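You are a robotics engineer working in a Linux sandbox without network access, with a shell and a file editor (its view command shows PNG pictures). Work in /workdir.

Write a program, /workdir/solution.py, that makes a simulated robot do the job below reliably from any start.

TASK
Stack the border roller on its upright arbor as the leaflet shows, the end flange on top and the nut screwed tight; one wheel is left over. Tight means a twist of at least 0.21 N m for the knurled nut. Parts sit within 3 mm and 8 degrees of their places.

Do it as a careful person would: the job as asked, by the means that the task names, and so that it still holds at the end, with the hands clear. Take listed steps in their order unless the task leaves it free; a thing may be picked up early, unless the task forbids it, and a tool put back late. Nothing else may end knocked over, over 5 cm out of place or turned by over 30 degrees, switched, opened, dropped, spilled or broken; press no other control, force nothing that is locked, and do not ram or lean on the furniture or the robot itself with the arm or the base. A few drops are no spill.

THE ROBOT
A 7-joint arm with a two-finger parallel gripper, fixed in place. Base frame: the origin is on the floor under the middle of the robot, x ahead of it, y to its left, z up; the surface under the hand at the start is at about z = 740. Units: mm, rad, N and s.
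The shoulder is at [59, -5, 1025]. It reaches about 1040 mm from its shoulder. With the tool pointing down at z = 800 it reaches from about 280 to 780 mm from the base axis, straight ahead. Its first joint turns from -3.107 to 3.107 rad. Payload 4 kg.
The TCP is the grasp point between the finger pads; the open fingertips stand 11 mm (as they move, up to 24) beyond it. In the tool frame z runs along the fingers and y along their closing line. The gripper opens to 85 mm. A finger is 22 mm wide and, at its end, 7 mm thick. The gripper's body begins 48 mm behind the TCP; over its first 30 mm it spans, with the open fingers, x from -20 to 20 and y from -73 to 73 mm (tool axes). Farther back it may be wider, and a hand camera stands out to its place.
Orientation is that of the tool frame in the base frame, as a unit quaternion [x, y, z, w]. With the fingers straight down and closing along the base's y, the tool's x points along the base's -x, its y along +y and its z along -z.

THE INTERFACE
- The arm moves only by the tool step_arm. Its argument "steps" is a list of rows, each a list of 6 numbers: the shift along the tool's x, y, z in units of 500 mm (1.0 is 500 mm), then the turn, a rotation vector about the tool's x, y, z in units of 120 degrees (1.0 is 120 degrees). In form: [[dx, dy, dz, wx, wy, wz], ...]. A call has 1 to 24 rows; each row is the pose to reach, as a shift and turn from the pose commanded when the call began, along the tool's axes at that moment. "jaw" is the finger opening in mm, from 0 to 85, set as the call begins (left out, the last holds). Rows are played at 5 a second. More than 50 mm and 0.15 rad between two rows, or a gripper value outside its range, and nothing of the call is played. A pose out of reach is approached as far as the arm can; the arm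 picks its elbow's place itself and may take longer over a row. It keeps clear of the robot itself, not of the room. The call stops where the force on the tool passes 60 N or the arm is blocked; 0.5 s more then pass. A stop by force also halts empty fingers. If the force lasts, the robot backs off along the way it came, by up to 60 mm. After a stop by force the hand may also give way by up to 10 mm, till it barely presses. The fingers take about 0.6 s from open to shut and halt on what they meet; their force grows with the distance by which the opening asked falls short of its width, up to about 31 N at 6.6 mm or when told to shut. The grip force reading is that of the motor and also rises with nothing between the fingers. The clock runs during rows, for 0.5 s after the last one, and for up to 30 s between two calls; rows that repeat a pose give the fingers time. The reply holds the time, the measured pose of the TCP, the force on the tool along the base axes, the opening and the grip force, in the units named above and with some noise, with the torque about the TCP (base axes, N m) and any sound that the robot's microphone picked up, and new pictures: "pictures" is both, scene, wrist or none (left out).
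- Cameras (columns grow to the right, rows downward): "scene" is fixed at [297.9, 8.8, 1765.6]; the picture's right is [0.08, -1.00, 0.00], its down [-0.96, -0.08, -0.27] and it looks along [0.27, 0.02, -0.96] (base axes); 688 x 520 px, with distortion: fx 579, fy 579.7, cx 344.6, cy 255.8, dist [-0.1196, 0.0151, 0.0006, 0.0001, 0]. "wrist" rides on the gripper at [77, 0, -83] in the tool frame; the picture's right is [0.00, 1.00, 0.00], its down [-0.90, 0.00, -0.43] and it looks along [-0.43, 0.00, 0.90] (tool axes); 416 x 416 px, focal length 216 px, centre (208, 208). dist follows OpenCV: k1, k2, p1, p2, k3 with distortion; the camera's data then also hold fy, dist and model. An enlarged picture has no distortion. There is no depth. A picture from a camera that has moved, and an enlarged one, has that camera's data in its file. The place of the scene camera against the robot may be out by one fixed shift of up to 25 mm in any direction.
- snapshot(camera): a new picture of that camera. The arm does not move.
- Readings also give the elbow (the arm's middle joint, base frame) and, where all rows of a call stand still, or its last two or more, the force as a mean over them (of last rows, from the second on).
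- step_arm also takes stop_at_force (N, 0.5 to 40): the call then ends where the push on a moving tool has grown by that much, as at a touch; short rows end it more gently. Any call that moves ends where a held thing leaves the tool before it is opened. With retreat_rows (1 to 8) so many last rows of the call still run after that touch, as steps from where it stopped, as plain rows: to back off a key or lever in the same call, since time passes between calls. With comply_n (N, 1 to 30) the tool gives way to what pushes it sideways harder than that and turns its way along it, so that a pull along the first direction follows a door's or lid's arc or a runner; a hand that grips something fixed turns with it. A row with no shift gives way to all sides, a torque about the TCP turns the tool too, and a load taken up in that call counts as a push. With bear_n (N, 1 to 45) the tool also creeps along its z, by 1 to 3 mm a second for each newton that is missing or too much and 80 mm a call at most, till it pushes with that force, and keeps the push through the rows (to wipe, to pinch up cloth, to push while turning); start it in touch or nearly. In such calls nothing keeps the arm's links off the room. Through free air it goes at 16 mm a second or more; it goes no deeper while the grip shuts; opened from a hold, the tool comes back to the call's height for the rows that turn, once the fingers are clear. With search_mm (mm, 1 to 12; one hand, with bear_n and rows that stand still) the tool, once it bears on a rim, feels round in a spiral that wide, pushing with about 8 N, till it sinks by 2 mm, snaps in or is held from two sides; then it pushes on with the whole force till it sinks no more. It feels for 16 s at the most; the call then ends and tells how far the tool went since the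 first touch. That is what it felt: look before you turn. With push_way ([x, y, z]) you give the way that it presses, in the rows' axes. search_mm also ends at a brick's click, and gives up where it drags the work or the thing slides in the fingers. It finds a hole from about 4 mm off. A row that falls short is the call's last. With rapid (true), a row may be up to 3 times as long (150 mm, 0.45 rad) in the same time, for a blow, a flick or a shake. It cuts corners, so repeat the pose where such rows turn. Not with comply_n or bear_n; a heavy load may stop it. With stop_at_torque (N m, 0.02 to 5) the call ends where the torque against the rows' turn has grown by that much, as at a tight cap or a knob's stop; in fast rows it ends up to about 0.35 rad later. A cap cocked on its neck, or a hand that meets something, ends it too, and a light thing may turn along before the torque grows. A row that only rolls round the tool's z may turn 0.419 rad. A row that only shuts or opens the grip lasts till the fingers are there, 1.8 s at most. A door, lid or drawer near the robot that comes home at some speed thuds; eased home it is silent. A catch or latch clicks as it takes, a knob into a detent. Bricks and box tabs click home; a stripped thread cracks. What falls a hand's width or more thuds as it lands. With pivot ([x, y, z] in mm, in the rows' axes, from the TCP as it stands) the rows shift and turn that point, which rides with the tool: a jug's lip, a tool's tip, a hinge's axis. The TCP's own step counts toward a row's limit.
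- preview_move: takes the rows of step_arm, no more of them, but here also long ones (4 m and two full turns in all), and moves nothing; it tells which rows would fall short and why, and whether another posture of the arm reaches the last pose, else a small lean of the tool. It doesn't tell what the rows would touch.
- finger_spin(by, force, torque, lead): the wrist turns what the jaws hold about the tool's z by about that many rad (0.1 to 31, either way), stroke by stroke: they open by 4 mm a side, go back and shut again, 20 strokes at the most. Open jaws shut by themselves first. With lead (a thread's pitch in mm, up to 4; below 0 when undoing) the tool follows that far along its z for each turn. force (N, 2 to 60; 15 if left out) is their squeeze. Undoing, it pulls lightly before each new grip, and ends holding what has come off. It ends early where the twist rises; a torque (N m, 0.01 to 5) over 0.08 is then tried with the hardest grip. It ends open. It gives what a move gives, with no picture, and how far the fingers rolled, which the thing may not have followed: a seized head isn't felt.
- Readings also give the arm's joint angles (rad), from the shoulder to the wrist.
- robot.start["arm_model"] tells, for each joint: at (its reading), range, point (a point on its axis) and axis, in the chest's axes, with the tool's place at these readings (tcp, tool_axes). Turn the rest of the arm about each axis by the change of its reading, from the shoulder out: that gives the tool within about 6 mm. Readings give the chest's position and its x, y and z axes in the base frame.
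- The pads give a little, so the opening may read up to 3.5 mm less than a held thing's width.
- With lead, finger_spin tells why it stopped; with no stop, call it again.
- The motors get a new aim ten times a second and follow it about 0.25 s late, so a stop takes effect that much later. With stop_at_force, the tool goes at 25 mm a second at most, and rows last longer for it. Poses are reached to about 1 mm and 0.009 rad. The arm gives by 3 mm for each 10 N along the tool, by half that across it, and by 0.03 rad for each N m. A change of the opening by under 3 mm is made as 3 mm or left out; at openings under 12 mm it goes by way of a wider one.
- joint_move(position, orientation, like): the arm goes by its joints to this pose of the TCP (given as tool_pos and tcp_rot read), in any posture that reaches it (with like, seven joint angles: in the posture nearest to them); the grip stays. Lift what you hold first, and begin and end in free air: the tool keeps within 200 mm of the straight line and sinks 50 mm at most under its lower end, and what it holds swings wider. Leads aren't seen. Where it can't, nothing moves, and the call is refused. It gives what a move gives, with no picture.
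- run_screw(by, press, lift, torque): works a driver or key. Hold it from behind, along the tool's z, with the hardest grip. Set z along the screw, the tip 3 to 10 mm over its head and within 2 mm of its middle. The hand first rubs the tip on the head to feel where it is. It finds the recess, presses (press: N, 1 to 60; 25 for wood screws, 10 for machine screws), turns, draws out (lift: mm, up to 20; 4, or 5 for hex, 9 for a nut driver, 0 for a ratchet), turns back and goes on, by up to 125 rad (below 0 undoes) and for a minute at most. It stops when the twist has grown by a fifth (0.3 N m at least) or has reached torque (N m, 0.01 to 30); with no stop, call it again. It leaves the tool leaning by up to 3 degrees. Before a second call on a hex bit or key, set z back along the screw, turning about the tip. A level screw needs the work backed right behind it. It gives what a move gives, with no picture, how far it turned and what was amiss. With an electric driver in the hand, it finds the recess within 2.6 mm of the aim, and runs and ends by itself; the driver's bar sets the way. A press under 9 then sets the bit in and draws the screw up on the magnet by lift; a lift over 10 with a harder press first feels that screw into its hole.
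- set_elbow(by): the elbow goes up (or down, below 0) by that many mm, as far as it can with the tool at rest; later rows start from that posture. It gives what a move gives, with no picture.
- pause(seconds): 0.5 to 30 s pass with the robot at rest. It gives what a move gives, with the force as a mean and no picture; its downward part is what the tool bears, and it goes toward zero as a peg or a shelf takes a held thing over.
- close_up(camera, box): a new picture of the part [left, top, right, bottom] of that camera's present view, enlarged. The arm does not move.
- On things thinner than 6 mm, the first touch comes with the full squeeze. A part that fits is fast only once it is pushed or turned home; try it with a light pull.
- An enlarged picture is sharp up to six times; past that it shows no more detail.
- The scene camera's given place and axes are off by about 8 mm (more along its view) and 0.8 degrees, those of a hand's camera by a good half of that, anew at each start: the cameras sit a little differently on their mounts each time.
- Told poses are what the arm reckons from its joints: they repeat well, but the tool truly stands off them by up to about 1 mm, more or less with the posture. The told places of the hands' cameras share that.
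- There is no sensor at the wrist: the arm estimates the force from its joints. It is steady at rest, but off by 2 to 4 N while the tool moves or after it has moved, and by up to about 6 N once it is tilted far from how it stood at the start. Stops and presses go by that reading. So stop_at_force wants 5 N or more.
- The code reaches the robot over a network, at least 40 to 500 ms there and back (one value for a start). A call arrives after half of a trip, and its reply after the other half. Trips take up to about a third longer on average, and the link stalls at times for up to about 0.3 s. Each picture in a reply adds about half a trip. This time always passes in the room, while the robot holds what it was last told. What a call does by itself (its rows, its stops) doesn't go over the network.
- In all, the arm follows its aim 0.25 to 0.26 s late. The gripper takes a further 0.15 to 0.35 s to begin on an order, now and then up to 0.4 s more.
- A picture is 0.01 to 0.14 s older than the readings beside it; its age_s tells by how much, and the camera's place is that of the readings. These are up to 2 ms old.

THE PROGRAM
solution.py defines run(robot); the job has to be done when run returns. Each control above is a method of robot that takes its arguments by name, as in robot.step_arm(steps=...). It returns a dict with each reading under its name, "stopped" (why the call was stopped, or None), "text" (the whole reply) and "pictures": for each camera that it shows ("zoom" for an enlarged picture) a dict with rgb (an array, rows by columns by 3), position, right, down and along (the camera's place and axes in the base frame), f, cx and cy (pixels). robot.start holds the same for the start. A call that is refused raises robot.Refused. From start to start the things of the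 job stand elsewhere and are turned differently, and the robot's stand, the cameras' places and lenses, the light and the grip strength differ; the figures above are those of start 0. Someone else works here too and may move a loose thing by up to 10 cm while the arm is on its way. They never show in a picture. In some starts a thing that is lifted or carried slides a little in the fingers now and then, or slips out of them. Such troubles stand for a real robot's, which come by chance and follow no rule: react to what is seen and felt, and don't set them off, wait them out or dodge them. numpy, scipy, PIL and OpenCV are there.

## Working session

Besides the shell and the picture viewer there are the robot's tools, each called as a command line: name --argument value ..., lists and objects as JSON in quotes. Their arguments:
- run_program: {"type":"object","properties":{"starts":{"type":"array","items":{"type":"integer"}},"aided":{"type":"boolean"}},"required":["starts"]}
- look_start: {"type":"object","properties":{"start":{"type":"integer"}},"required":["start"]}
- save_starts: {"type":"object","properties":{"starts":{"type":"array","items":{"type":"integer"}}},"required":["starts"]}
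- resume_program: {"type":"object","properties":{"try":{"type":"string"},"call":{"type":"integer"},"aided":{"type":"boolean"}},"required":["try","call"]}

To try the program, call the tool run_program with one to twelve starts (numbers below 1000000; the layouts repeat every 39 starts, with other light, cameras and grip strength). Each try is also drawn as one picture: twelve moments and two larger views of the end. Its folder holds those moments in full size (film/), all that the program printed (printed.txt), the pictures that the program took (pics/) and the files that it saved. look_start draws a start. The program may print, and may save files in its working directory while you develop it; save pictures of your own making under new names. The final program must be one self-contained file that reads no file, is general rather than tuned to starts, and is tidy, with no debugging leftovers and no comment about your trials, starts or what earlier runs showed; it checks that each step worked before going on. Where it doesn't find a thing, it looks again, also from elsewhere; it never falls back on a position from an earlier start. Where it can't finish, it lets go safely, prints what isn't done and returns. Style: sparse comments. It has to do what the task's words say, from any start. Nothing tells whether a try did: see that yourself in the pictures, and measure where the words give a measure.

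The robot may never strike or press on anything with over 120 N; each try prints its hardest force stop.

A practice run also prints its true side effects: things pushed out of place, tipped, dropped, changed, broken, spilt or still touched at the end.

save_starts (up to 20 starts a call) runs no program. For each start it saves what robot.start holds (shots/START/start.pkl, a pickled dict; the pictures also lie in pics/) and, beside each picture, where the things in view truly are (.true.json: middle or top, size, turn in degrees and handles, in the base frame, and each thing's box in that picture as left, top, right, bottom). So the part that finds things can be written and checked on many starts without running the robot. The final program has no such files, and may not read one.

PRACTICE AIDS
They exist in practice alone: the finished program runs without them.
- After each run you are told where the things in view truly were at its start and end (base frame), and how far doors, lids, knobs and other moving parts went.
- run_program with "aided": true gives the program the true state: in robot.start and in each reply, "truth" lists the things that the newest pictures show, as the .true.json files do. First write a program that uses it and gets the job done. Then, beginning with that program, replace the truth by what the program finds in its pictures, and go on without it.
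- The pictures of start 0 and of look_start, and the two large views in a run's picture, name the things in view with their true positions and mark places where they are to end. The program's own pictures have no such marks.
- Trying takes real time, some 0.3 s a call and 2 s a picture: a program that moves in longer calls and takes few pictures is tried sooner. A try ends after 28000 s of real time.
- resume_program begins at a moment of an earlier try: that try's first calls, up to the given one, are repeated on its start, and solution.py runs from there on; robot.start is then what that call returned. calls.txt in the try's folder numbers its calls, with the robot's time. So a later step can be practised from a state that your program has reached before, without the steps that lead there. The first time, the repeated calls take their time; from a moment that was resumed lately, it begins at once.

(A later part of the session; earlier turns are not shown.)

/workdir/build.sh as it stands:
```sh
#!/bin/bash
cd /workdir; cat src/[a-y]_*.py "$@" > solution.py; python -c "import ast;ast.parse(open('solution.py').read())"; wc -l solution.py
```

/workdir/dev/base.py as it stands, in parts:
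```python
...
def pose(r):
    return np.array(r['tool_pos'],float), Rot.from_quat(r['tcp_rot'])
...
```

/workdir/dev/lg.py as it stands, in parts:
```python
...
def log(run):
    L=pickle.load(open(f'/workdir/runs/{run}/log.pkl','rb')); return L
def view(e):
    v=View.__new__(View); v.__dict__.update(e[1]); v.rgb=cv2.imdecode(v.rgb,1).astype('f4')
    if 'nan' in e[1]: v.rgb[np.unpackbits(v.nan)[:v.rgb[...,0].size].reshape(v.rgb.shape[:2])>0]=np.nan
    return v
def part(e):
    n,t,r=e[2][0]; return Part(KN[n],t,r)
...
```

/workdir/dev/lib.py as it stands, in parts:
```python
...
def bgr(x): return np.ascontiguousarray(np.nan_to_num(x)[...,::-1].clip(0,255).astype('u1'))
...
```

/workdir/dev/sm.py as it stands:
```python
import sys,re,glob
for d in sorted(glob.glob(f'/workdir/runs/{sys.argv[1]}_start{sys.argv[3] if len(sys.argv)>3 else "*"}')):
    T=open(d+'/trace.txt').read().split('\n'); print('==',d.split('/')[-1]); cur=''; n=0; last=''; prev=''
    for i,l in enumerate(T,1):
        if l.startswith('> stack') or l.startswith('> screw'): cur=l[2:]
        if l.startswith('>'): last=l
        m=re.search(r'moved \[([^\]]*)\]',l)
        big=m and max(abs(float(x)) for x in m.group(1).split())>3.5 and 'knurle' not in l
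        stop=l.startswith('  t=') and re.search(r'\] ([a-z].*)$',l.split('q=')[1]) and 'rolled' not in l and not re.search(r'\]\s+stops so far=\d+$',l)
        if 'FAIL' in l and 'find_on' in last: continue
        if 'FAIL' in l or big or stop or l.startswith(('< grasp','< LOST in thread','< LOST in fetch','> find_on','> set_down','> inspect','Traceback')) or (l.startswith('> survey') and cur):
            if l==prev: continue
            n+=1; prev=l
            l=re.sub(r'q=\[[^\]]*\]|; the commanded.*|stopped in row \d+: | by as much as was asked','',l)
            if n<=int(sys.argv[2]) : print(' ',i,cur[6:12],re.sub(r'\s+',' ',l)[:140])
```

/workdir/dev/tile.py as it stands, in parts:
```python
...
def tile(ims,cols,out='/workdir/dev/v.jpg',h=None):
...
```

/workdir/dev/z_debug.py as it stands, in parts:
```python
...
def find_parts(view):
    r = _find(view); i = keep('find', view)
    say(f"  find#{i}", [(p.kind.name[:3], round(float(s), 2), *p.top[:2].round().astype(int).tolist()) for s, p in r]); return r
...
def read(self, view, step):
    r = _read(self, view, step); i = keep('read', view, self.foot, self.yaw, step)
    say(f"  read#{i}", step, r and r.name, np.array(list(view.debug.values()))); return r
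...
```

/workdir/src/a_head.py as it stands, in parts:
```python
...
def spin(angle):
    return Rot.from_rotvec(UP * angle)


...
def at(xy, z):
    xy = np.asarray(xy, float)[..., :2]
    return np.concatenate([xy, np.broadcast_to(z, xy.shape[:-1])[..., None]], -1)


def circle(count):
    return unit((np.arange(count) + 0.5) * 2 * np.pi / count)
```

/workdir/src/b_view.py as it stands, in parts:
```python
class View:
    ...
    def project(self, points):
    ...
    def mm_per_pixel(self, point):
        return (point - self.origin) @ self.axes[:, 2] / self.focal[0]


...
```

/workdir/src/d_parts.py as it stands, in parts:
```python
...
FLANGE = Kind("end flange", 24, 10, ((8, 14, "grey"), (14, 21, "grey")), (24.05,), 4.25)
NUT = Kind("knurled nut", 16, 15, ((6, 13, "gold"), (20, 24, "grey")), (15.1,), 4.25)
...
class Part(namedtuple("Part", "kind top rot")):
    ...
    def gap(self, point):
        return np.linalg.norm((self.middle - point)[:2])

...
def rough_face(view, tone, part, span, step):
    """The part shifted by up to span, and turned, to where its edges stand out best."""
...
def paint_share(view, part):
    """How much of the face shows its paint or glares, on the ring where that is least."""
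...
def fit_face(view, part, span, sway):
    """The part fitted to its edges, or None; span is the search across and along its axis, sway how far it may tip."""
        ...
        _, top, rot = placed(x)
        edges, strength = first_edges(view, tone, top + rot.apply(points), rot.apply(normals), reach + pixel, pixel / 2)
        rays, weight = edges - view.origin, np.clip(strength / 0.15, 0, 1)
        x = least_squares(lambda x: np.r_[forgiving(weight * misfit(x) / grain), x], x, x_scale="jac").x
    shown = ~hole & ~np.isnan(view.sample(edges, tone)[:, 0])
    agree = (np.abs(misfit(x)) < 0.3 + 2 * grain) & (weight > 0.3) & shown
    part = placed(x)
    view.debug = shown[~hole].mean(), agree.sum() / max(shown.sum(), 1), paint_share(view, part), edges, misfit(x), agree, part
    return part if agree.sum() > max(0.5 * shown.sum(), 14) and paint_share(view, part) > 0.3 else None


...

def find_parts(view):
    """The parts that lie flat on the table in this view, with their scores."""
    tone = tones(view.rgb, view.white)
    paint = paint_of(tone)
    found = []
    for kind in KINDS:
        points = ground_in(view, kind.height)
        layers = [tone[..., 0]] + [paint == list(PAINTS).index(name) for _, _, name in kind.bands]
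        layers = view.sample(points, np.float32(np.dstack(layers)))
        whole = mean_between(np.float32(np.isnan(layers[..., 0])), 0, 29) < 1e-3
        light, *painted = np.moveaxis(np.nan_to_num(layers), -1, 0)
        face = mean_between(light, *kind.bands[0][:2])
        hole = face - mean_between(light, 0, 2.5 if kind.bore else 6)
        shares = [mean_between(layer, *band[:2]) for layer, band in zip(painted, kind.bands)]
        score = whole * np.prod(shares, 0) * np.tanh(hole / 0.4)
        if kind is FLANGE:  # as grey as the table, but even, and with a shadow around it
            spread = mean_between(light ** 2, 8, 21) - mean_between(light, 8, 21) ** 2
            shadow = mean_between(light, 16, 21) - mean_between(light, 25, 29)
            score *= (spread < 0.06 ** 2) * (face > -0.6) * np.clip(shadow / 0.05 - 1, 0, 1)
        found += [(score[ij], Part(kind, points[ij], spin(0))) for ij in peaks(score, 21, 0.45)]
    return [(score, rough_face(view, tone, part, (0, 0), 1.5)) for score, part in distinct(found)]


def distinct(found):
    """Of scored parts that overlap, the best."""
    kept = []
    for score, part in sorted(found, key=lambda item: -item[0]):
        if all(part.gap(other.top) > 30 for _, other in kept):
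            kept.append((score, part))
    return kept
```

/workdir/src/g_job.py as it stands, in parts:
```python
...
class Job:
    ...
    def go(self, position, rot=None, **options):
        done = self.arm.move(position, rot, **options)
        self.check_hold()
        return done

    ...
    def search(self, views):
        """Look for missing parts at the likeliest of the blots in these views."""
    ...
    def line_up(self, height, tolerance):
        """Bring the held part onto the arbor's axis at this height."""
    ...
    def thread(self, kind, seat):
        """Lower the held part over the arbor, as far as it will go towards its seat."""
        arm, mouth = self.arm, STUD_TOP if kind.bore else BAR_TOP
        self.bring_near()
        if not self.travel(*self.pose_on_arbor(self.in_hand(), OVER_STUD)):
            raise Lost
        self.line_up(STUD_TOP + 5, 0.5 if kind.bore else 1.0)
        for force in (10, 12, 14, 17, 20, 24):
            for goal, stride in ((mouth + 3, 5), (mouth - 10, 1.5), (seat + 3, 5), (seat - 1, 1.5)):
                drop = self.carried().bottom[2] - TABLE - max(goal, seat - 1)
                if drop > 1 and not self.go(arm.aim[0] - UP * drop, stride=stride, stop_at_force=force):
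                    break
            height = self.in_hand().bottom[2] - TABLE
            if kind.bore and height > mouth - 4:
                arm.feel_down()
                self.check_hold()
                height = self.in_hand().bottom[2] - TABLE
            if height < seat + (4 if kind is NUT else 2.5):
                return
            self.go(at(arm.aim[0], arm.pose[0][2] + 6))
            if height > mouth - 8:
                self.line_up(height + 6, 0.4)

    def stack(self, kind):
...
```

```bash
cd /workdir; f(){ sed -n "$2" runs/022_start$1/trace.txt | sed 's/q=\[[^]]*\]//; s/; the commanded.*//' | grep -v "swing to" | cut -c1-150; echo; }; f 3 '391,412p'; f 4 '528,545p'; cd dev; python lg.py 022_start4 140 141 142 143
```

```text
  t=513.0 [ 729.8  -33.8 1162.2] w=56.0 F=[-3.9 -1.3 -1.2]  
  t=518.9 [592.1  -2.8 997.2] w=56.0 F=[-0.9  1.2  0.9]  
> line_up 194.3 1.0
  fit#105 OK zigzag [598.03  -1.41 996.73] yaw 90.1 tilt 0.1 moved [-1.46 -0.33  0.52] [1. 1. 1.]
  t=521.9 [593.4  -2.6 957.1] w=56.0 F=[-1.1  0.4  1. ]  
  fit#106 OK zigzag [599.33  -1.72 956.21] yaw 90.1 tilt 0.2 moved [-0.   -0.51 -0.42] [1. 1. 1.]
  t=524.6 [593.4  -2.4 929.3] w=56.0 F=[-0.1  0.2  1.8]  
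  t=527.2 [593.4  -2.  919.4] w=55.6 F=[-1.1  0.6  2.9]  
  t=528.8 [593.5  -1.9 913.6] w=55.6 F=[-2.   1.6 -0.5]  stopped in row 4: the force on the tool changed by as much as was asked
  fit#107 OK zigzag [599.23  -0.95 912.38] yaw 91.9 tilt 0.5 moved [-0.22  0.11 -0.39] [1. 1. 1.]
  t=531.0 [593.5  -1.9 913.4] w=55.6 F=[-2.1  1.2 -0.2]  stopped in row 3: the force on the tool changed by as much as was asked
  fit#108 OK zigzag [599.27  -0.9  912.14] yaw 91.5 tilt 0.4 moved [ 0.04  0.06 -0.04] [1. 1. 1.]
  t=533.1 [593.4  -1.8 911.5] w=55.6 F=[-0.4  1.2 -6.1]  stopped in row 4: the force on the tool changed by as much as was asked
  fit#109 OK zigzag [599.3   -0.88 910.14] yaw 91.6 tilt 0.2 moved [ 0.14 -0.11 -0.08] [1. 1. 1.]
  t=535.5 [593.4  -2.  897.2] w=55.6 F=[-3.1  0.9  1.1]  
  t=537.2 [593.4  -1.8 891.9] w=55.6 F=[-3.9  0.1  4.3]  
  fit#110 OK zigzag [599.54  -0.87 890.39] yaw 38.1 tilt 0.2 moved [ 0.23  0.03 -0.16] [0.97 0.99 1.  ]
> free_hand
> let_go
  t=539.2 [593.5  -1.9 890.8] w=72.4 F=[-2.9  0.7  0.3]  
  fit#111 OK zigzag [599.56  -0.62 891.02] yaw -46.5 tilt 0.0 moved [ 0.17  0.09 -0.16] [0.96 1.   1.  ]

  t=559.0 [651.3  -1.3 974.9] w=48.1 F=[ 2.5 -0.3  0.8]  
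> screw_nut
  t=560.8 [649.4  -1.4 947.3] w=48.1 F=[1.3 0.3 1.5]  
  t=610.6 [650.1  -0.8 945.4] w=47.7 F=[1.3 0.5 0.5]   fingers rolled=12.008 strokes=5
  fit#141 FAIL knurle [650.7   -1.16 931.14] yaw 0.1 tilt 0.1 moved [ 1.44  0.85 -4.22] [1.   1.   0.22]
> find_on_arbor knurled nut
  t=612.2 [ 650.    -0.6 1028.8] w=47.7 F=[ 0.7 -1.1 -0.7]  
  t=619.9 [ 649.7   -1.2 1014.7] w=47.7 F=[-1.4 -2.6  2.4]  
  t=620.9 [649.4  -0.9 974.4] w=47.7 F=[ 3.7 -1.3  1.4]  
  fit#142 OK knurle [647.87  -2.24 930.73] yaw 0.1 tilt 0.5 moved [-1.32 -0.17 -1.44] [1.   0.92 1.  ]
  t=623.1 [649.2  -1.7 941.8] w=47.7 F=[1.5 0.  1.4]  
  t=672.5 [649.8  -0.7 940. ] w=47.7 F=[ 1.  -0.3  0. ]   fingers rolled=12.008 strokes=5
  fit#143 FAIL knurle [650.64  -1.24 928.81] yaw 0.1 tilt 0.2 moved [ 1.39  0.77 -1.28] [1.   1.   0.19]
> find_on_arbor knurled nut
  t=674.0 [ 649.8   -1.1 1023.2] w=47.7 F=[ 0.2 -0.7 -1.2]  
  t=681.8 [ 650.1   -1.1 1014.5] w=47.7 F=[-0.4  0.3  0.9]  
```

View /workdir/dev/v.jpg

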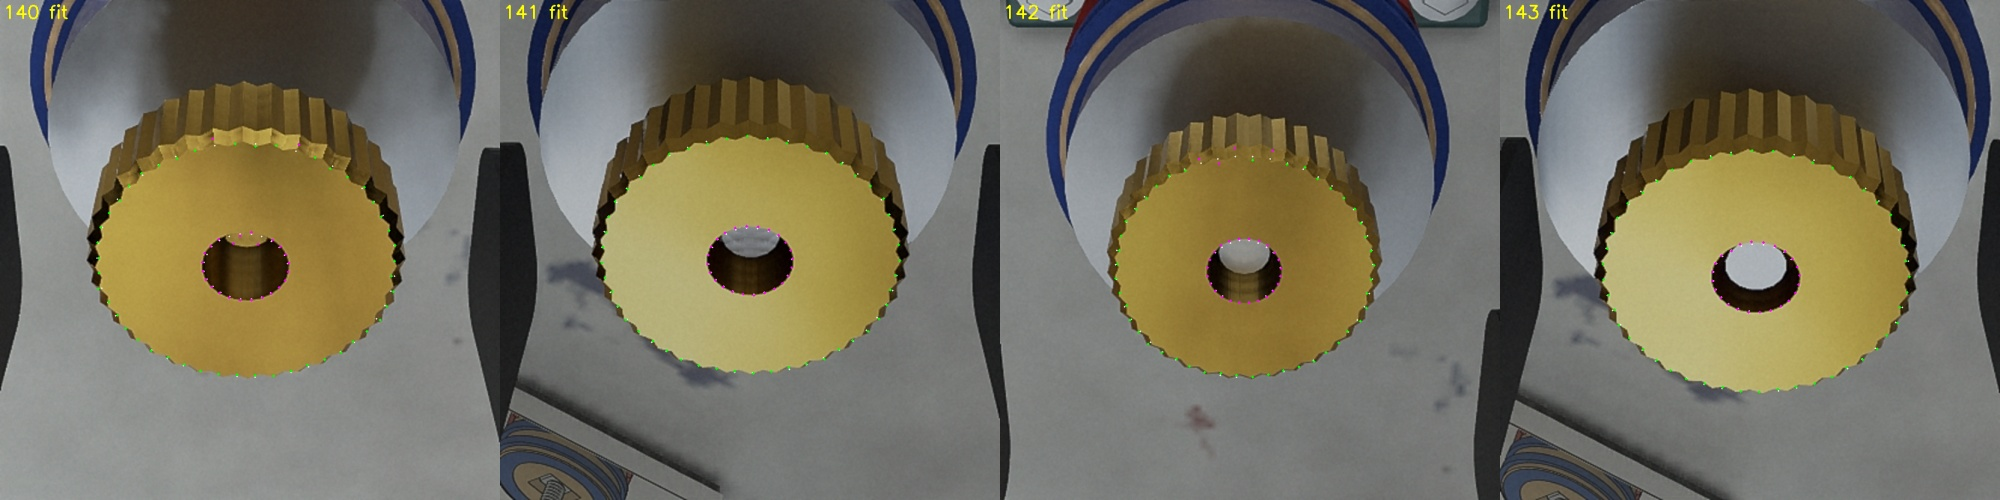

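```bash
cd /workdir; python - <<'E'
def edit(p,*pairs):
    s=open(p).read()
    for a,b in pairs:
        assert s.count(a)==1,a
        s=s.replace(a,b)
    open(p,'w').write(s)
edit('src/d_parts.py',('''    return part if agree.sum() > max(0.5 * shown.sum(), 14) and paint_share(view, part) > 0.3 else None
''','''    share = agree.sum() / max(shown.sum(), 28)
    beyond_doubt = part.kind is NUT and share > 0.9  # brass changes its colour with the light
    return part if beyond_doubt or share > 0.5 and paint_share(view, part) > 0.3 else None
'''))
edit('src/g_job.py',('''            self.go(at(arm.aim[0], arm.pose[0][2] + 6))
            if height > mouth - 8:
                self.line_up(height + 6, 0.4)
''','''            at_mouth = height > mouth - 8
            self.go(at(arm.aim[0], arm.pose[0][2] + (6 if at_mouth else 1)))
            if at_mouth:
                self.line_up(height + 6, 0.4)
'''))
E
cat > dev/ed.py <<'E'
def edit(p,*pairs):
    p='/workdir/src/'+p; s=open(p).read()
    for a,b in pairs:
        assert s.count(a)==1,a
        s=s.replace(a,b)
    open(p,'w').write(s)
E
./build.sh dev/z_debug.py
```

```text
1412 solution.py
```

run_program --starts '[12,13,14,15,16,17,18,19]'

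```text
start 12: the program ran to its end; ended at 773 s after 364 calls; force stops 0; side effects: none; picture: runs/023_start12/film.png
truly, at the start (base frame, mm): stripe wheel middle [514.0, -152.0, 746.0], turned 95.0 degrees; zigzag wheel middle [715.0, 192.0, 751.0], turned 4.0 degrees; spacer wheel middle [696.0, -301.0, 746.0], turned 98.0 degrees; diamond wheel middle [524.0, -19.0, 755.0], turned -155.0 degrees; spacer wheel middle [689.0, 343.0, 746.0], turned 105.0 degrees; zigzag wheel middle [607.0, -249.0, 751.0], turned 52.0 degrees; stripe wheel middle [759.0, 93.0, 746.0], turned -131.0 degrees; end flange middle [778.0, -3.0, 745.0], turned -144.0 degrees; knurled nut middle [561.0, -354.0, 747.0], turned -134.0 degrees
truly, at the end (base frame, mm): stripe wheel middle [650.0, -50.0, 896.0], turned 178.0 degrees; zigzag wheel middle [650.0, -50.0, 804.0], turned 0.0 degrees; diamond wheel middle [650.0, -50.0, 842.0], turned -90.0 degrees; zigzag wheel middle [650.0, -50.0, 879.0], turned 88.0 degrees; stripe wheel middle [650.0, -50.0, 786.0], turned -90.0 degrees; end flange middle [650.0, -50.0, 908.0], turned -110.0 degrees; knurled nut middle [650.0, -50.0, 920.0], turned -157.0 degrees; dot wheel middle [610.0, 175.0, 751.0], turned -85.0 degrees; leaflet middle [977.0, -26.0, 873.0], turned -80.0 degrees

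start 13: the program ran to its end; ended at 684 s after 328 calls; force stops 0; side effects: none; picture: runs/023_start13/film.png
truly, at the start (base frame, mm): stripe wheel middle [480.0, -62.0, 746.0], turned -18.0 degrees; zigzag wheel middle [583.0, 130.0, 751.0], turned 47.0 degrees; spacer wheel middle [540.0, -199.0, 746.0], turned -79.0 degrees; diamond wheel middle [434.0, 66.0, 755.0], turned 65.0 degrees; spacer wheel middle [454.0, 263.0, 746.0], turned 151.0 degrees; zigzag wheel middle [427.0, -281.0, 751.0], turned -121.0 degrees; stripe wheel middle [740.0, 61.0, 746.0], turned -147.0 degrees; end flange middle [656.0, -128.0, 745.0], turned -41.0 degrees; knurled nut middle [675.0, -304.0, 747.0], turned -108.0 degrees
truly, at the end (base frame, mm): stripe wheel middle [600.0, 0.0, 896.0], turned -92.0 degrees; zigzag wheel middle [600.0, 0.0, 804.0], turned 91.0 degrees; diamond wheel middle [600.0, 0.0, 842.0], turned -1.0 degrees; zigzag wheel middle [600.0, 0.0, 879.0], turned -1.0 degrees; stripe wheel middle [600.0, 0.0, 786.0], turned -89.0 degrees; end flange middle [600.0, 0.0, 908.0], turned -50.0 degrees; knurled nut middle [600.0, 0.0, 920.0], turned -148.0 degrees; dot wheel middle [560.0, 225.0, 751.0], turned -85.0 degrees; leaflet middle [907.0, -40.0, 873.0], turned -92.0 degrees

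start 14: the program ran to its end; ended at 986 s after 393 calls; force stops 0; side effects: none; picture: runs/023_start14/film.png
truly, at the start (base frame, mm): stripe wheel middle [485.0, 31.0, 746.0], turned -104.0 degrees; zigzag wheel middle [710.0, 325.0, 751.0], turned 161.0 degrees; spacer wheel middle [748.0, -44.0, 746.0], turned 110.0 degrees; diamond wheel middle [406.0, 190.0, 755.0], turned 109.0 degrees; spacer wheel middle [522.0, 469.0, 746.0], turned 59.0 degrees; zigzag wheel middle [577.0, -129.0, 751.0], turned 148.0 degrees; stripe wheel middle [690.0, 229.0, 746.0], turned -31.0 degrees; end flange middle [692.0, 114.0, 745.0], turned 39.0 degrees; knurled nut middle [457.0, -299.0, 747.0], turned 62.0 degrees; dot wheel middle [560.0, 325.0, 751.0], turned -85.0 degrees
truly, at the end (base frame, mm): stripe wheel middle [600.0, 100.0, 896.0], turned 178.0 degrees; zigzag wheel middle [600.0, 100.0, 804.0], turned 179.0 degrees; diamond wheel middle [600.0, 100.0, 842.0], turned -1.0 degrees; zigzag wheel middle [600.0, 100.0, 879.0], turned 178.0 degrees; stripe wheel middle [600.0, 100.0, 786.0], turned 0.0 degrees; end flange middle [600.0, 99.0, 908.0], turned 89.0 degrees; knurled nut middle [600.0, 100.0, 920.0], turned 32.0 degrees; leaflet middle [869.0, 229.0, 873.0], turned -90.0 degrees; dot wheel middle [560.0, 325.0, 751.0], turned -85.0 degrees

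start 15: the program ran to its end; ended at 785 s after 322 calls; force stops 0; side effects: none; picture: runs/023_start15/film.png
truly, at the start (base frame, mm): stripe wheel middle [447.0, 79.0, 746.0], turned -35.0 degrees; zigzag wheel middle [787.0, 382.0, 751.0], turned 12.0 degrees; spacer wheel middle [740.0, -59.0, 746.0], turned 3.0 degrees; diamond wheel middle [492.0, 209.0, 755.0], turned 86.0 degrees; spacer wheel middle [663.0, 474.0, 746.0], turned -96.0 degrees; zigzag wheel middle [687.0, -136.0, 751.0], turned 30.0 degrees; stripe wheel middle [631.0, 288.0, 746.0], turned 35.0 degrees; end flange middle [731.0, 62.0, 745.0], turned 58.0 degrees; knurled nut middle [596.0, 41.0, 747.0], turned 174.0 degrees
truly, at the end (base frame, mm): stripe wheel middle [650.0, 150.0, 896.0], turned -2.0 degrees; zigzag wheel middle [650.0, 150.0, 804.0], turned 0.0 degrees; diamond wheel middle [650.0, 150.0, 842.0], turned 89.0 degrees; zigzag wheel middle [650.0, 150.0, 879.0], turned -2.0 degrees; stripe wheel middle [650.0, 150.0, 786.0], turned -1.0 degrees; end flange middle [650.0, 149.0, 908.0], turned -34.0 degrees; knurled nut middle [650.0, 150.0, 920.0], turned 106.0 degrees; leaflet middle [915.0, 66.0, 873.0], turned -95.0 degrees; dot wheel middle [610.0, 375.0, 751.0], turned -85.0 degrees

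start 16: the program ran to its end; ended at 655 s after 292 calls; force stops 0; side effects: none; picture: runs/023_start16/film.png
truly, at the start (base frame, mm): stripe wheel middle [530.0, -95.0, 746.0], turned -125.0 degrees; zigzag wheel middle [757.0, 220.0, 751.0], turned -7.0 degrees; spacer wheel middle [566.0, -277.0, 746.0], turned -52.0 degrees; diamond wheel middle [585.0, 90.0, 755.0], turned 26.0 degrees; spacer wheel middle [694.0, 309.0, 746.0], turned -61.0 degrees; zigzag wheel middle [642.0, -202.0, 751.0], turned 180.0 degrees; stripe wheel middle [758.0, 82.0, 746.0], turned -28.0 degrees; end flange middle [775.0, -328.0, 745.0], turned 83.0 degrees; knurled nut middle [533.0, 0.0, 747.0], turned -44.0 degrees
truly, at the end (base frame, mm): stripe wheel middle [650.0, -50.0, 896.0], turned 178.0 degrees; zigzag wheel middle [650.0, -50.0, 879.0], turned -2.0 degrees; diamond wheel middle [650.0, -50.0, 842.0], turned -1.0 degrees; zigzag wheel middle [650.0, -50.0, 804.0], turned 180.0 degrees; stripe wheel middle [650.0, -50.0, 786.0], turned 1.0 degrees; end flange middle [650.0, -50.0, 908.0], turned 104.0 degrees; knurled nut middle [650.0, -50.0, 920.0], turned -113.0 degrees; dot wheel middle [610.0, 175.0, 751.0], turned -85.0 degrees; leaflet middle [977.0, -24.0, 873.0], turned -97.0 degrees

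start 17: the program ran to its end; ended at 800 s after 336 calls; force stops 0; side effects: none; picture: runs/023_start17/film.png
truly, at the start (base frame, mm): stripe wheel middle [487.0, -76.0, 746.0], turned 120.0 degrees; zigzag wheel middle [657.0, 255.0, 751.0], turned 98.0 degrees; spacer wheel middle [733.0, -179.0, 746.0], turned -61.0 degrees; diamond wheel middle [750.0, 36.0, 755.0], turned -96.0 degrees; spacer wheel middle [445.0, 308.0, 746.0], turned 10.0 degrees; zigzag wheel middle [591.0, -253.0, 751.0], turned 71.0 degrees; stripe wheel middle [665.0, 81.0, 746.0], turned 114.0 degrees; end flange middle [539.0, 46.0, 745.0], turned 57.0 degrees; knurled nut middle [393.0, -257.0, 747.0], turned 180.0 degrees
truly, at the end (base frame, mm): stripe wheel middle [650.0, -50.0, 896.0], turned 178.0 degrees; zigzag wheel middle [650.0, -50.0, 879.0], turned 88.0 degrees; diamond wheel middle [650.0, -50.0, 842.0], turned -91.0 degrees; zigzag wheel middle [650.0, -50.0, 804.0], turned 89.0 degrees; stripe wheel middle [650.0, -50.0, 786.0], turned 89.0 degrees; end flange middle [650.0, -50.0, 908.0], turned 110.0 degrees; knurled nut middle [650.0, -50.0, 920.0], turned 165.0 degrees; leaflet middle [947.0, -123.0, 873.0], turned -92.0 degrees; dot wheel middle [610.0, 175.0, 751.0], turned -85.0 degrees

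start 18: the program ran to its end; ended at 773 s after 336 calls; force stops 0; side effects: none; picture: runs/023_start18/film.png
truly, at the start (base frame, mm): stripe wheel middle [700.0, -51.0, 746.0], turned -75.0 degrees; zigzag wheel middle [617.0, 123.0, 751.0], turned 108.0 degrees; spacer wheel middle [574.0, -364.0, 746.0], turned 6.0 degrees; diamond wheel middle [487.0, 127.0, 755.0], turned 173.0 degrees; spacer wheel middle [467.0, 322.0, 746.0], turned 46.0 degrees; zigzag wheel middle [484.0, -263.0, 751.0], turned -77.0 degrees; stripe wheel middle [711.0, 147.0, 746.0], turned 166.0 degrees; end flange middle [471.0, 6.0, 745.0], turned -11.0 degrees; knurled nut middle [653.0, -141.0, 747.0], turned 56.0 degrees
truly, at the end (base frame, mm): stripe wheel middle [600.0, 0.0, 896.0], turned 179.0 degrees; zigzag wheel middle [600.0, 0.0, 879.0], turned 178.0 degrees; diamond wheel middle [600.0, 0.0, 842.0], turned 89.0 degrees; zigzag wheel middle [600.0, 0.0, 804.0], turned -90.0 degrees; stripe wheel middle [600.0, 0.0, 786.0], turned 180.0 degrees; end flange middle [600.0, 0.0, 908.0], turned 44.0 degrees; knurled nut middle [600.0, 0.0, 920.0], turned 20.0 degrees; leaflet middle [879.0, 25.0, 873.0], turned -90.0 degrees; dot wheel middle [560.0, 225.0, 751.0], turned -85.0 degrees

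start 19: the program ran to its end; ended at 869 s after 355 calls; force stops 0; side effects: none; picture: runs/023_start19/film.png
truly, at the start (base frame, mm): stripe wheel middle [486.0, -18.0, 746.0], turned 52.0 degrees; zigzag wheel middle [746.0, 198.0, 751.0], turned -135.0 degrees; spacer wheel middle [698.0, -290.0, 746.0], turned -30.0 degrees; diamond wheel middle [554.0, 116.0, 755.0], turned -106.0 degrees; spacer wheel middle [611.0, 346.0, 746.0], turned -76.0 degrees; zigzag wheel middle [512.0, -255.0, 751.0], turned -28.0 degrees; stripe wheel middle [707.0, 10.0, 746.0], turned 119.0 degrees; end flange middle [701.0, -84.0, 745.0], turned -122.0 degrees; knurled nut middle [671.0, -407.0, 747.0], turned -81.0 degrees
truly, at the end (base frame, mm): stripe wheel middle [600.0, 0.0, 786.0], turned 0.0 degrees; zigzag wheel middle [600.0, 0.0, 804.0], turned 179.0 degrees; diamond wheel middle [600.0, 0.0, 842.0], turned -90.0 degrees; zigzag wheel middle [600.0, 0.0, 879.0], turned -1.0 degrees; stripe wheel middle [600.0, 0.0, 897.0], turned 179.0 degrees; end flange middle [600.0, 0.0, 908.0], turned -149.0 degrees; knurled nut middle [600.0, 0.0, 920.0], turned -91.0 degrees; dot wheel middle [560.0, 225.0, 751.0], turned -85.0 degrees; leaflet middle [922.0, -41.0, 873.0], turned -94.0 degrees
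```

```bash
cd /workdir; python dev/sm.py 023 14; cat runs/023_start*/printed.txt; for s in 12 13 14 15 16 17 18 19; do grep "rolled" runs/023_start$s/trace.txt | sed 's/.*q=\[[^]]*\] *//; s/the twist at the wrist rose to the torque asked for/T/; s/fingers rolled=//; s/strokes=/s/' | tr '\n' '|'; echo; done
```

```text
== 023_start12
  247 spacer  fit#64 OK spacer [650.78 -48.94 982.2 ] yaw -2.3 tilt 1.0 moved [-0.91 0.42 -3.58] [1. 0.94 1. ]
  254 spacer  t=278.7 [642.8 -51.6 917.5] w=41.6 F=[ 1.1 -0.4 2.4] the force on the tool changed
  329 stripe  t=351.8 [ 724. -105.5 1089.5] w=19.6 F=[ 2.2 -0.9 5.4] the held thing left the tool
  332 stripe < LOST in thread
  337 stripe > find_on_arbor stripe wheel
  358 stripe > survey
  379 stripe > inspect 
== 023_start13
  262 spacer  t=285.4 [592.1 -2.7 911.7] w=41.6 F=[ 0.2 -0.9 1. ] the force on the tool changed
  265 spacer  t=287.7 [592.3 -2.7 907.9] w=41.6 F=[ 0.2 -1.4 -3. ] the force on the tool changed
  311 zigzag  fit#75 OK zigzag [600.5 -2.32 989.64] yaw 92.1 tilt 0.6 moved [ 0.16 -1.48 -6.1 ] [1. 1. 1.]
  421 knurle > set_down
== 023_start14
  370 end fl < grasp False
  371 end fl > survey
  389 end fl > inspect 
  424 end fl < grasp False
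  425 end fl > survey
  443 end fl > inspect 
  484 end fl > set_down
  564 knurle  t=756.1 [601.5 100.5 955.4] w=31.5 F=[-1.3 0.2 -0.8] the force on the tool changed
  566 knurle  t=765.0 [599.6 100.2 947.4] w=30.8 F=[ 0. 0.2 -0.4] it sank and bears again, or is held from two sides
== 023_start15
  363 end fl < grasp False
  447 knurle  t=556.6 [651.8 150. 955.9] w=31.4 F=[ 0.5 -0.3 1.5] the force on the tool changed
  449 knurle  t=562.6 [649.7 149.6 947.5] w=31.4 F=[ 2. -0.9 0.4] it sank and bears again, or is held from two sides
== 023_start16
  398 knurle  t=428.4 [650.7 -50.4 955.8] w=32.0 F=[ 0. 0.4 -0.1] the force on the tool changed
  400 knurle  t=436.8 [649.2 -50.6 947.9] w=32.0 F=[ 0.1 1. -0.2] it sank and bears again, or is held from two sides
== 023_start17
  327 stripe  fit#83 OK stripe [650.83 -50.82 903.06] yaw 90.5 tilt 0.5 moved [-0.37 -0.04 -4.02] [1. 1. 1.]
  354 end fl  t=440.8 [533.6 51.1 890.4] w=28.0 F=[ 1.5 1.7 -0.9] the held thing left the tool
  355 end fl < LOST in thread
  360 end fl > survey
  380 end fl > inspect 
== 023_start18
  159 spacer  t=195.8 [ 579.4 -201.1 809.7] w=25.5 F=[ 0.7 -2.4 -1.9] the held thing left the tool
  161 spacer < LOST in thread
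  166 spacer > survey
  187 spacer > inspect 
  424 end fl < grasp False
== 023_start19
  252 spacer  t=343.9 [592.2 -4. 911.3] w=42.0 F=[ 2.6 -0.9 -0.1] the force on the tool changed
  255 spacer  t=347.2 [592.4 -3.8 911.9] w=42.0 F=[ 0.9 -1. -2. ] the force on the tool changed
  304 stripe > survey
  325 stripe > inspect 
  455 knurle > set_down
12.008 s5|12.008 s5|12.008 s5|T 1.536 s3|T 0.035 s2|T 0.035 s2|
12.008 s5|12.008 s5|12.008 s5|T 2.164 s3|T 0.035 s2|T 0.017 s2|
12.008 s5|12.008 s5|12.008 s5|T 1.955 s3|T 0.017 s2|T 0.017 s2|
12.008 s5|12.008 s5|12.008 s5|T 2.286 s3|T 0.017 s2|T 0.0 s2|
12.008 s5|12.008 s5|12.008 s5|T 1.536 s3|T 0.297 s2|T 0.017 s2|
12.008 s5|12.008 s5|12.008 s5|T 2.077 s3|T 0.017 s2|T 0.017 s2|
12.008 s5|12.008 s5|12.008 s5|T 1.728 s3|T 0.035 s2|T 0.017 s2|
12.008 s5|12.008 s5|12.008 s5|T 2.182 s3|T 0.017 s2|T 0.0 s2|
```

```bash
cd /workdir; f(){ sed -n "$2" runs/023_start$1/trace.txt | sed 's/q=\[[^]]*\]//; s/; the commanded.*//' | grep -v "swing to" | cut -c1-190; echo; }; f 14 '360,371p;385,389p;402,425p'; f 15 '353,372p'; f 18 '414,432p'; f 19 '296,305p'
```

```text
> grasp grip cost 2.53 az 12 tilt 0 end fl [691.49 114.43 750.  ] yaw 0.0 tilt 0.0
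  t=469.8 [591.7 101.3 973.9] w=64.4 F=[ 1.3 -0.9 -1. ]  
  t=471.4 [ 591.5  101.4 1015.5] w=64.4 F=[-0.2 -1.7 -0.5]  
  t=475.2 [ 710.3  316.2 1004.9] w=64.4 F=[ 0.5 -2.1  1.7]  
  t=478.9 [691.9 113.9 893.5] w=64.4 F=[-0.4  1.2 -0.2]  
> glance
  find#85 []
< grasp False
> survey
  t=499.4 [ 436.6   93.5 1099.8] w=85.1 F=[-0.8  1.1 -0.8]  
  find#92 [('dot', 0.95, 559, 325)]
  find#93 [('knu', 0.91, 457, -297)]
  find#94 []
> inspect  
  t=535.6 [ 724.1 -216.7  895.2] w=85.1 F=[-0.2  0.5  0. ]  
  t=539.3 [ 792.8 -286.5  896.9] w=85.1 F=[ 0.8 -0.9 -1.6]  
  t=544.0 [621.1  -2.5 852.4] w=85.1 F=[ 0.3 -4.2  1.4]  
  fit#95 OK end fl [691.28 113.68 750.64] yaw 0.0 tilt 0.1 moved [-0.08 -0.4   0.51] [1. 1. 1.]
  pose#[96, 97, 98, 99] [690.67 115.55 760.  ] 0.83 OK end fl [691.28 113.68 750.64] yaw 0.0 tilt 0.1 [691.26 113.68 745.64]
  parts ['end fl [691.28 113.68 750.  ] yaw 0.0 tilt 0.0', 'knurle [ 456.82 -298.27  755.  ] yaw 0.0 tilt 0.0', 'dot wh [559.14 324.34 762.  ] yaw 5.0 tilt 0.0']
> grasp grip cost 3.84 az 42 tilt 0 end fl [691.28 113.68 750.  ] yaw 0.0 tilt 0.0
  t=550.7 [621.4  -2.7 852.4] w=64.4 F=[ 0.3 -4.5  1.4]  
  t=553.2 [620.6  -2.6 935.3] w=64.4 F=[-0.8 -4.1  1. ]  
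  t=558.6 [ 888.3 -164.3  954. ] w=64.4 F=[ 2.7 -2.  -0.9]  
  t=563.6 [691.6 113.5 932.9] w=64.4 F=[-1.2 -0.8 -0.5]  
  t=564.9 [690.6 113.4 892.4] w=64.4 F=[-1.1 -1.1 -1.4]  
> glance
  find#100 []
< grasp False
> survey

> grasp grip cost 0.03 az -18 tilt 50 end fl [ 779.64 -216.29  750.  ] yaw 0.0 tilt 0.0
  t=446.9 [642.4 151.9 974. ] w=64.4 F=[ 2.5 -2.  -3.7]  
  t=448.6 [ 642.9  152.  1017. ] w=64.4 F=[ 2.  -3.1 -3.8]  
  t=452.4 [ 793.7    1.5 1019.6] w=64.4 F=[ 3.3 -2.6 -3.5]  
  t=456.0 [ 771.6 -213.7  893.7] w=64.4 F=[ 3.  -2.  -2.8]  
> glance
  find#94 []
< grasp False
> grasp grip cost 0.52 az -30 tilt 50 end fl [471.42 164.12 750.  ] yaw 0.0 tilt 0.0
  t=458.3 [ 771.5 -214.1  893.8] w=64.4 F=[ 3.  -2.  -2.8]  
  t=460.1 [ 772.  -213.4  977.5] w=64.4 F=[ 2.5 -3.2 -2.9]  
  t=464.4 [ 740.9  106.4 1036.9] w=64.4 F=[ 2.7 -3.3 -4.1]  
  t=468.2 [464.  167.7 973.5] w=64.4 F=[ 3.4 -2.9 -2.4]  
  t=469.4 [464.2 168.1 893.5] w=64.4 F=[ 2.2 -3.  -3.1]  

  t=477.9 [592.    1.6 974.3] w=64.5 F=[-0.7 -1.2 -1.5]  
  t=479.4 [ 592.     0.8 1017.8] w=64.5 F=[-0.8 -0.4 -1.2]  
  t=482.7 [ 771.7  227.3 1028.6] w=64.5 F=[ 0.4 -2.7  0.4]  
  t=485.9 [846.9 349.3 934.6] w=64.5 F=[1.2 1.2 0.8]  
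  t=486.9 [846.7 350.1 894. ] w=64.5 F=[ 0.2 -0.2  1.5]  
> glance
  find#102 []
< grasp False
> grasp grip cost 0.64 az -60 tilt 50 end fl [469.17   5.66 750.  ] yaw 0.0 tilt 0.0
  t=488.5 [846.8 350.1 894.3] w=64.5 F=[ 0.2 -0.2  1.4]  
  t=490.0 [846.4 349.9 976.2] w=64.5 F=[ 0.2  1.4 -0.4]  
  t=493.8 [762.8 314.1 964.3] w=64.5 F=[-0.5  0.4  1.3]  
  t=497.6 [464.7  12.7 894.5] w=64.5 F=[ 0.6 -0.1 -1.2]  

  fit#78 OK zigzag [600.52  -1.52 890.87] yaw -56.5 tilt 0.1 moved [-0.17 -0.61  0.22] [1. 1. 1.]
> free_hand
> let_go
  t=394.8 [594.4  -4.6 890.7] w=72.4 F=[ 1.7  0.1 -1.4]  
  fit#79 OK zigzag [600.6   -1.1  890.52] yaw -43.0 tilt 0.0 moved [ 0.16  0.29 -0.36] [1. 1. 1.]
  t=396.9 [594.3  -4.2 974.7] w=72.4 F=[ 1.3 -0.2 -1.6]  
> stack stripe wheel
> fetch stripe wheel
> survey
  t=398.4 [594.4  -4.2 974.3] w=85.2 F=[ 1.7 -0.2 -1.8]  
```

```bash
cd /workdir; grep -n "find#" runs/023_start19/trace.txt | cut -c1-200 | head -22; cd dev; python - <<'E'
from lg import *
ims=[]
for run,idx in (('023_start14',[85,100]),('023_start15',None),('023_start18',None)):
    L=log(run)
    if idx is None:
        idx=[i for i in range(40) if L[i][0]=='find' and any(p.kind is FLANGE for s,p in find_parts(view(L[i])))]
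    for i in idx:
        v=view(L[i]); im=bgr(v.rgb); im=cv2.resize(im,(832,832))
        for s,p in find_parts(v):
            if p.kind is FLANGE:
                q=v.project(p.top)*832/v.rgb.shape[0]; cv2.circle(im,tuple(q.astype(int).tolist()),50,(0,0,255),2); cv2.putText(im,f'{s:.2f}',tuple((q+30).astype(int).tolist()),0,1,(0,0,255),2)
        cv2.putText(im,f'{run} {i}',(5,30),0,1,(0,255,255),2); ims.append(im)
tile(ims,4,h=500,out='/workdir/dev/v.jpg')
E
```

```text
55:  find#19 [('end', 1.0, 701, -84), ('spa', 0.95, 697, -290), ('dia', 0.93, 553, 116), ('zig', 0.91, 513, -256), ('str', 0.86, 707, 10), ('str', 0.75, 485, -18)]
56:  find#20 [('knu', 0.97, 671, -408), ('spa', 0.94, 697, -290), ('zig', 0.91, 513, -256)]
57:  find#21 []
60:  find#22 [('spa', 0.98, 611, 345)]
61:  find#23 [('spa', 0.98, 611, 345), ('dia', 0.98, 555, 117), ('dot', 0.96, 561, 225), ('str', 0.94, 709, 9), ('str', 0.87, 487, -19)]
62:  find#24 []
65:  find#25 [('dia', 0.98, 554, 115), ('zig', 0.97, 746, 199), ('dot', 0.96, 560, 225), ('str', 0.9, 708, 9), ('spa', 0.89, 610, 343), ('str', 0.84, 486, -19)]
66:  find#26 [('end', 1.0, 702, -85), ('zig', 0.94, 512, -257), ('str', 0.93, 708, 9), ('spa', 0.87, 698, -289), ('str', 0.86, 486, -19)]
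67:  find#27 []
79:  find#28 [('end', 1.0, 702, -86), ('dia', 0.93, 554, 116), ('str', 0.83, 486, -18), ('dot', 0.76, 562, 224), ('spa', 0.75, 612, 344), ('zig', 0.64, 748, 198)]
117:  find#36 [('zig', 0.98, 747, 198)]
154:  find#44 [('spa', 0.98, 699, -291), ('knu', 0.97, 671, -407)]
193:  find#52 [('dia', 0.99, 555, 116), ('end', 0.97, 701, -84), ('str', 0.65, 709, 8)]
228:  find#60 [('spa', 0.97, 611, 346)]
275:  find#72 [('zig', 0.99, 512, -256), ('end', 0.97, 702, -84), ('knu', 0.87, 670, -406), ('spa', 0.54, 710, 12), ('end', 0.45, 540, -204)]
312:  find#80 [('end', 1.0, 702, -84), ('str', 0.84, 708, 12)]
313:  find#81 [('knu', 0.98, 670, -406)]
314:  find#82 []
317:  find#83 []
318:  find#84 [('dot', 0.97, 561, 224), ('str', 0.87, 709, 8)]
319:  find#85 []
322:  find#86 [('dot', 0.94, 561, 226), ('str', 0.83, 707, 10)]
```

View /workdir/dev/v.jpg

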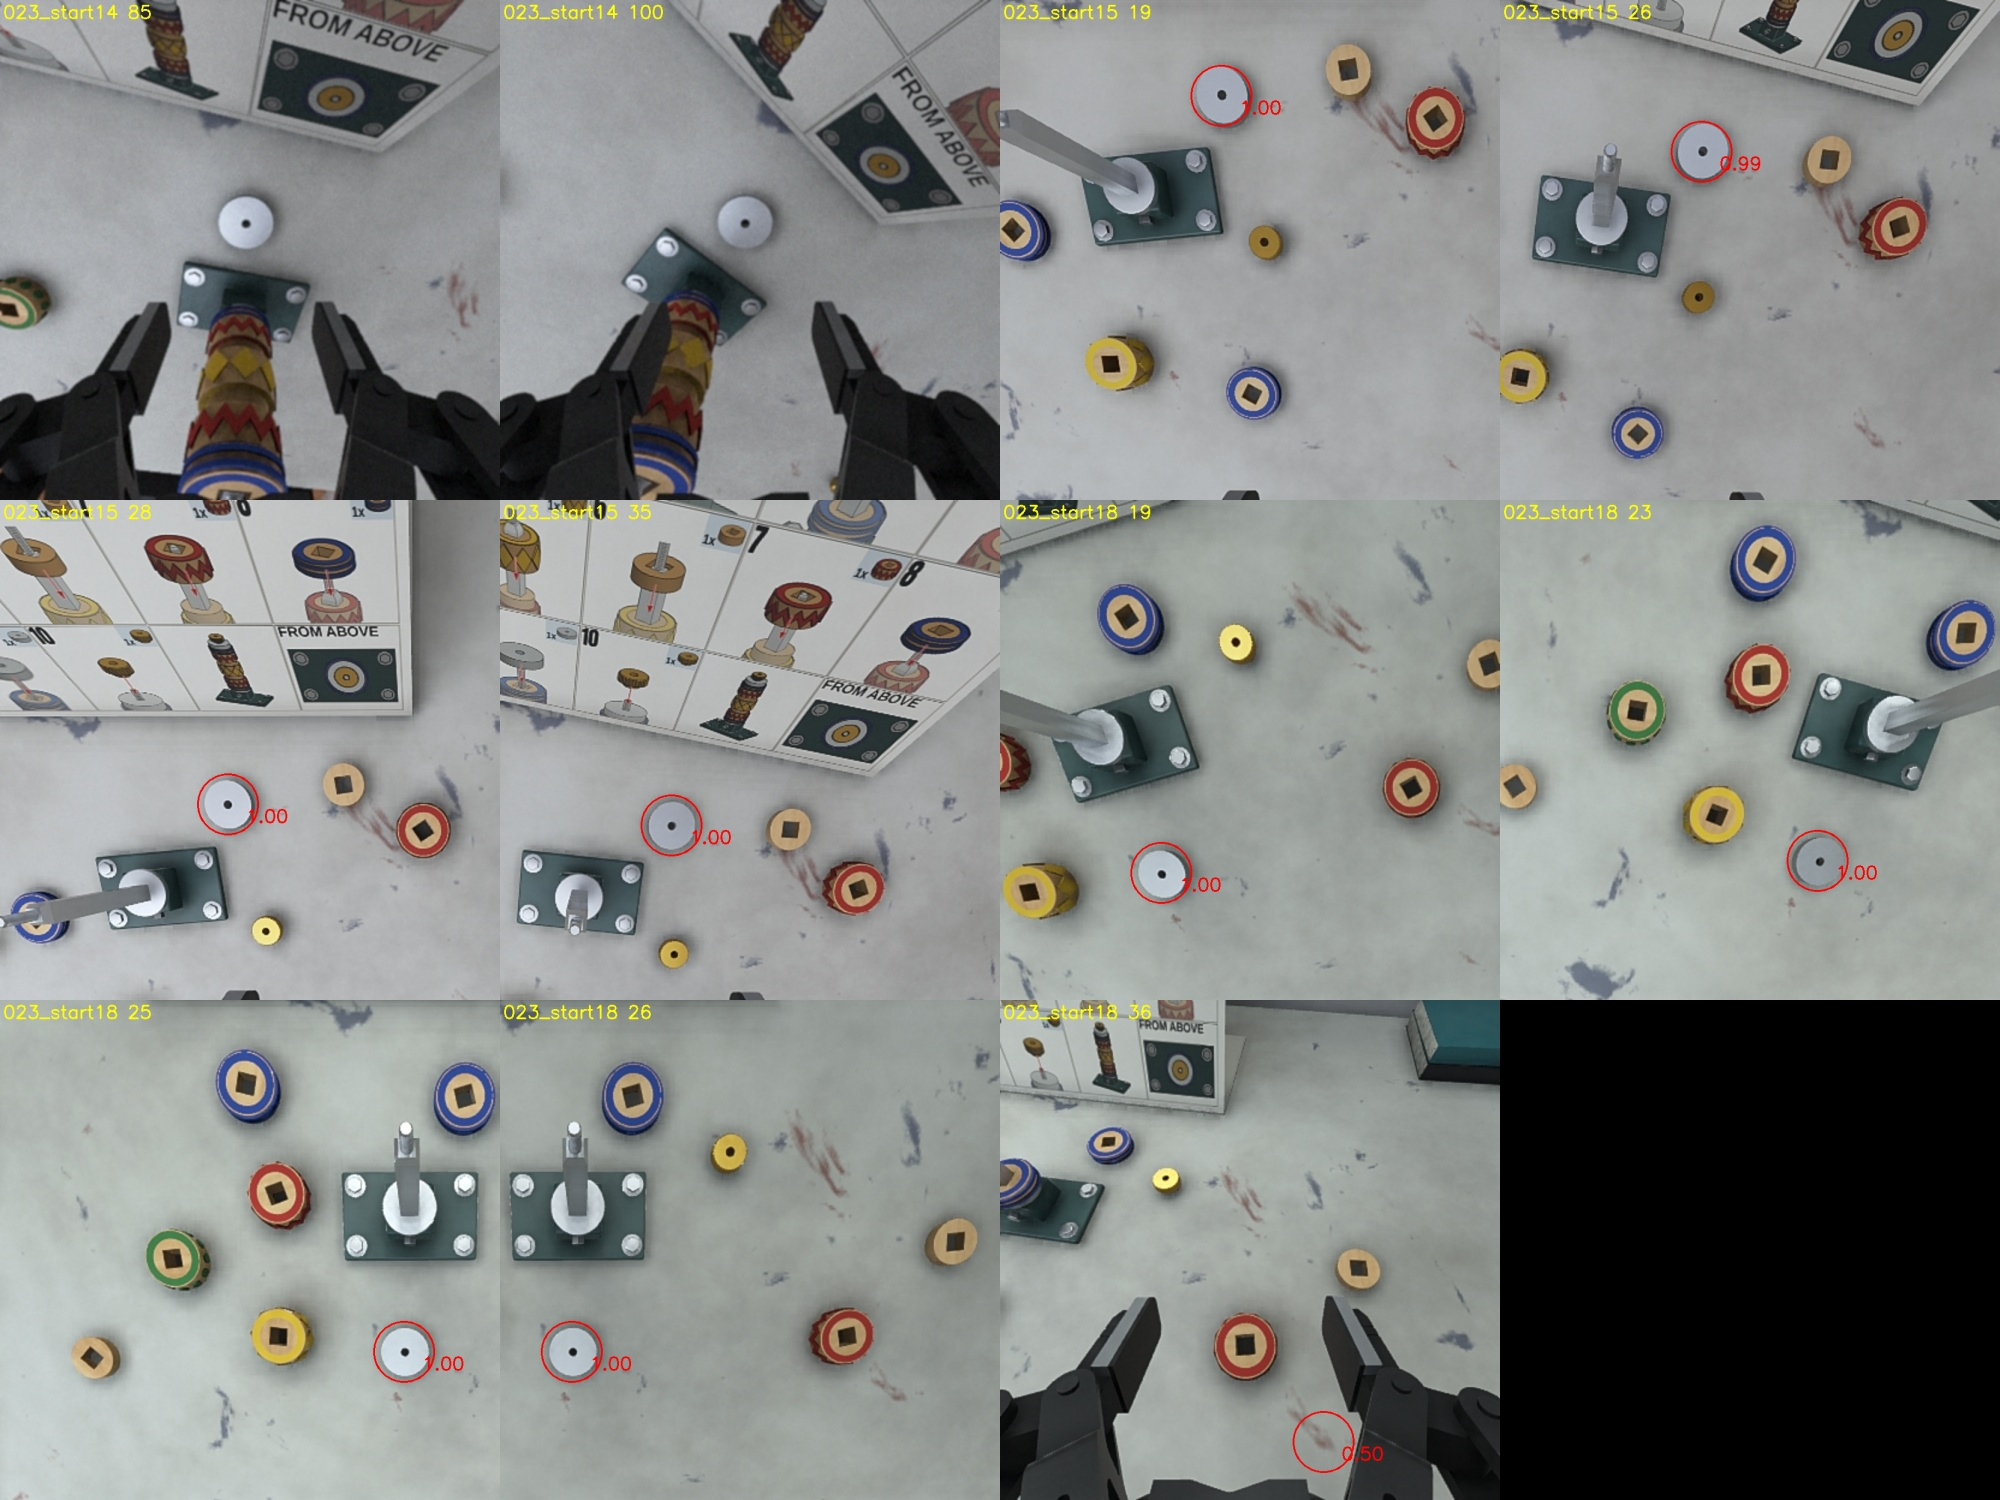

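```bash
cd /workdir/dev; cat > ft.py <<'E'
from lg import *
import re,time,collections
src=open('/workdir/src/d_parts.py').read()
fp=src[src.index('def find_parts'):src.index('def distinct')].replace('0.06 ** 2','0.13 ** 2').replace('return [(score, rough_face(view, tone, part, (0, 0), 1.5)) for score, part in distinct(found)]','return distinct(found)')
exec(fp)
rows=[]
for d in sorted(glob.glob('/workdir/runs/02[23]_start*')):
    run=d.split('/')[-1]; L=log(run); T=open(d+'/trace.txt').read()
    known=[(n[:3],np.array(p.split(),float)) for n,p in re.findall(r'fit#\d+ OK (.{6}) \[([^\]]*)\]',T)]
    known=[(n,p) for n,p in known if p[2]<775]
    a=np.array(re.search(r'arbor \[([^\]]*)\] (\S+)',T).group(1).split(),float); yaw=np.radians(float(re.search(r'arbor \[([^\]]*)\] (\S+)',T).group(2)))
    known.append(('dot',a+spin(yaw).apply([-40,225,0])))
    for i,e in enumerate(L):
        if e[0]!='find': continue
        v=view(e)
        for s,p in find_parts(v):
            true=any(n==p.kind.name[:3] and p.gap(q)<9 for n,q in known)
            r=fit_face(v,p,(2,0),0.003)
            rows.append((run,i,p.kind.name[:3],true,bool(r),s,*v.debug[:3],v.mm_per_pixel(p.top),p.top[:2].round()))
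pickle.dump(rows,open('ft.pkl','wb'))
c=collections.Counter((r[2],r[3],r[4]) for r in rows)
for k in 'str zig dia dot spa end knu'.split(): print(k,'true ok/rej',c[k,True,True],c[k,True,False],'false ok/rej',c[k,False,True],c[k,False,False])
E
sed -i 's/(0, 0), 1.5)) for score/(0, 0), 1.5)) for score/' ../src/d_parts.py; time python ft.py 2>&1 | grep -v Warn | tail -12
```

```text
str true ok/rej 123 41 false ok/rej 0 0
zig true ok/rej 139 3 false ok/rej 0 0
dia true ok/rej 81 0 false ok/rej 0 0
dot true ok/rej 96 4 false ok/rej 0 0
spa true ok/rej 136 0 false ok/rej 0 2
end true ok/rej 128 0 false ok/rej 0 248
knu true ok/rej 125 1 false ok/rej 0 0
real	3m20.608s
user	3m17.959s
sys	0m3.105s
```

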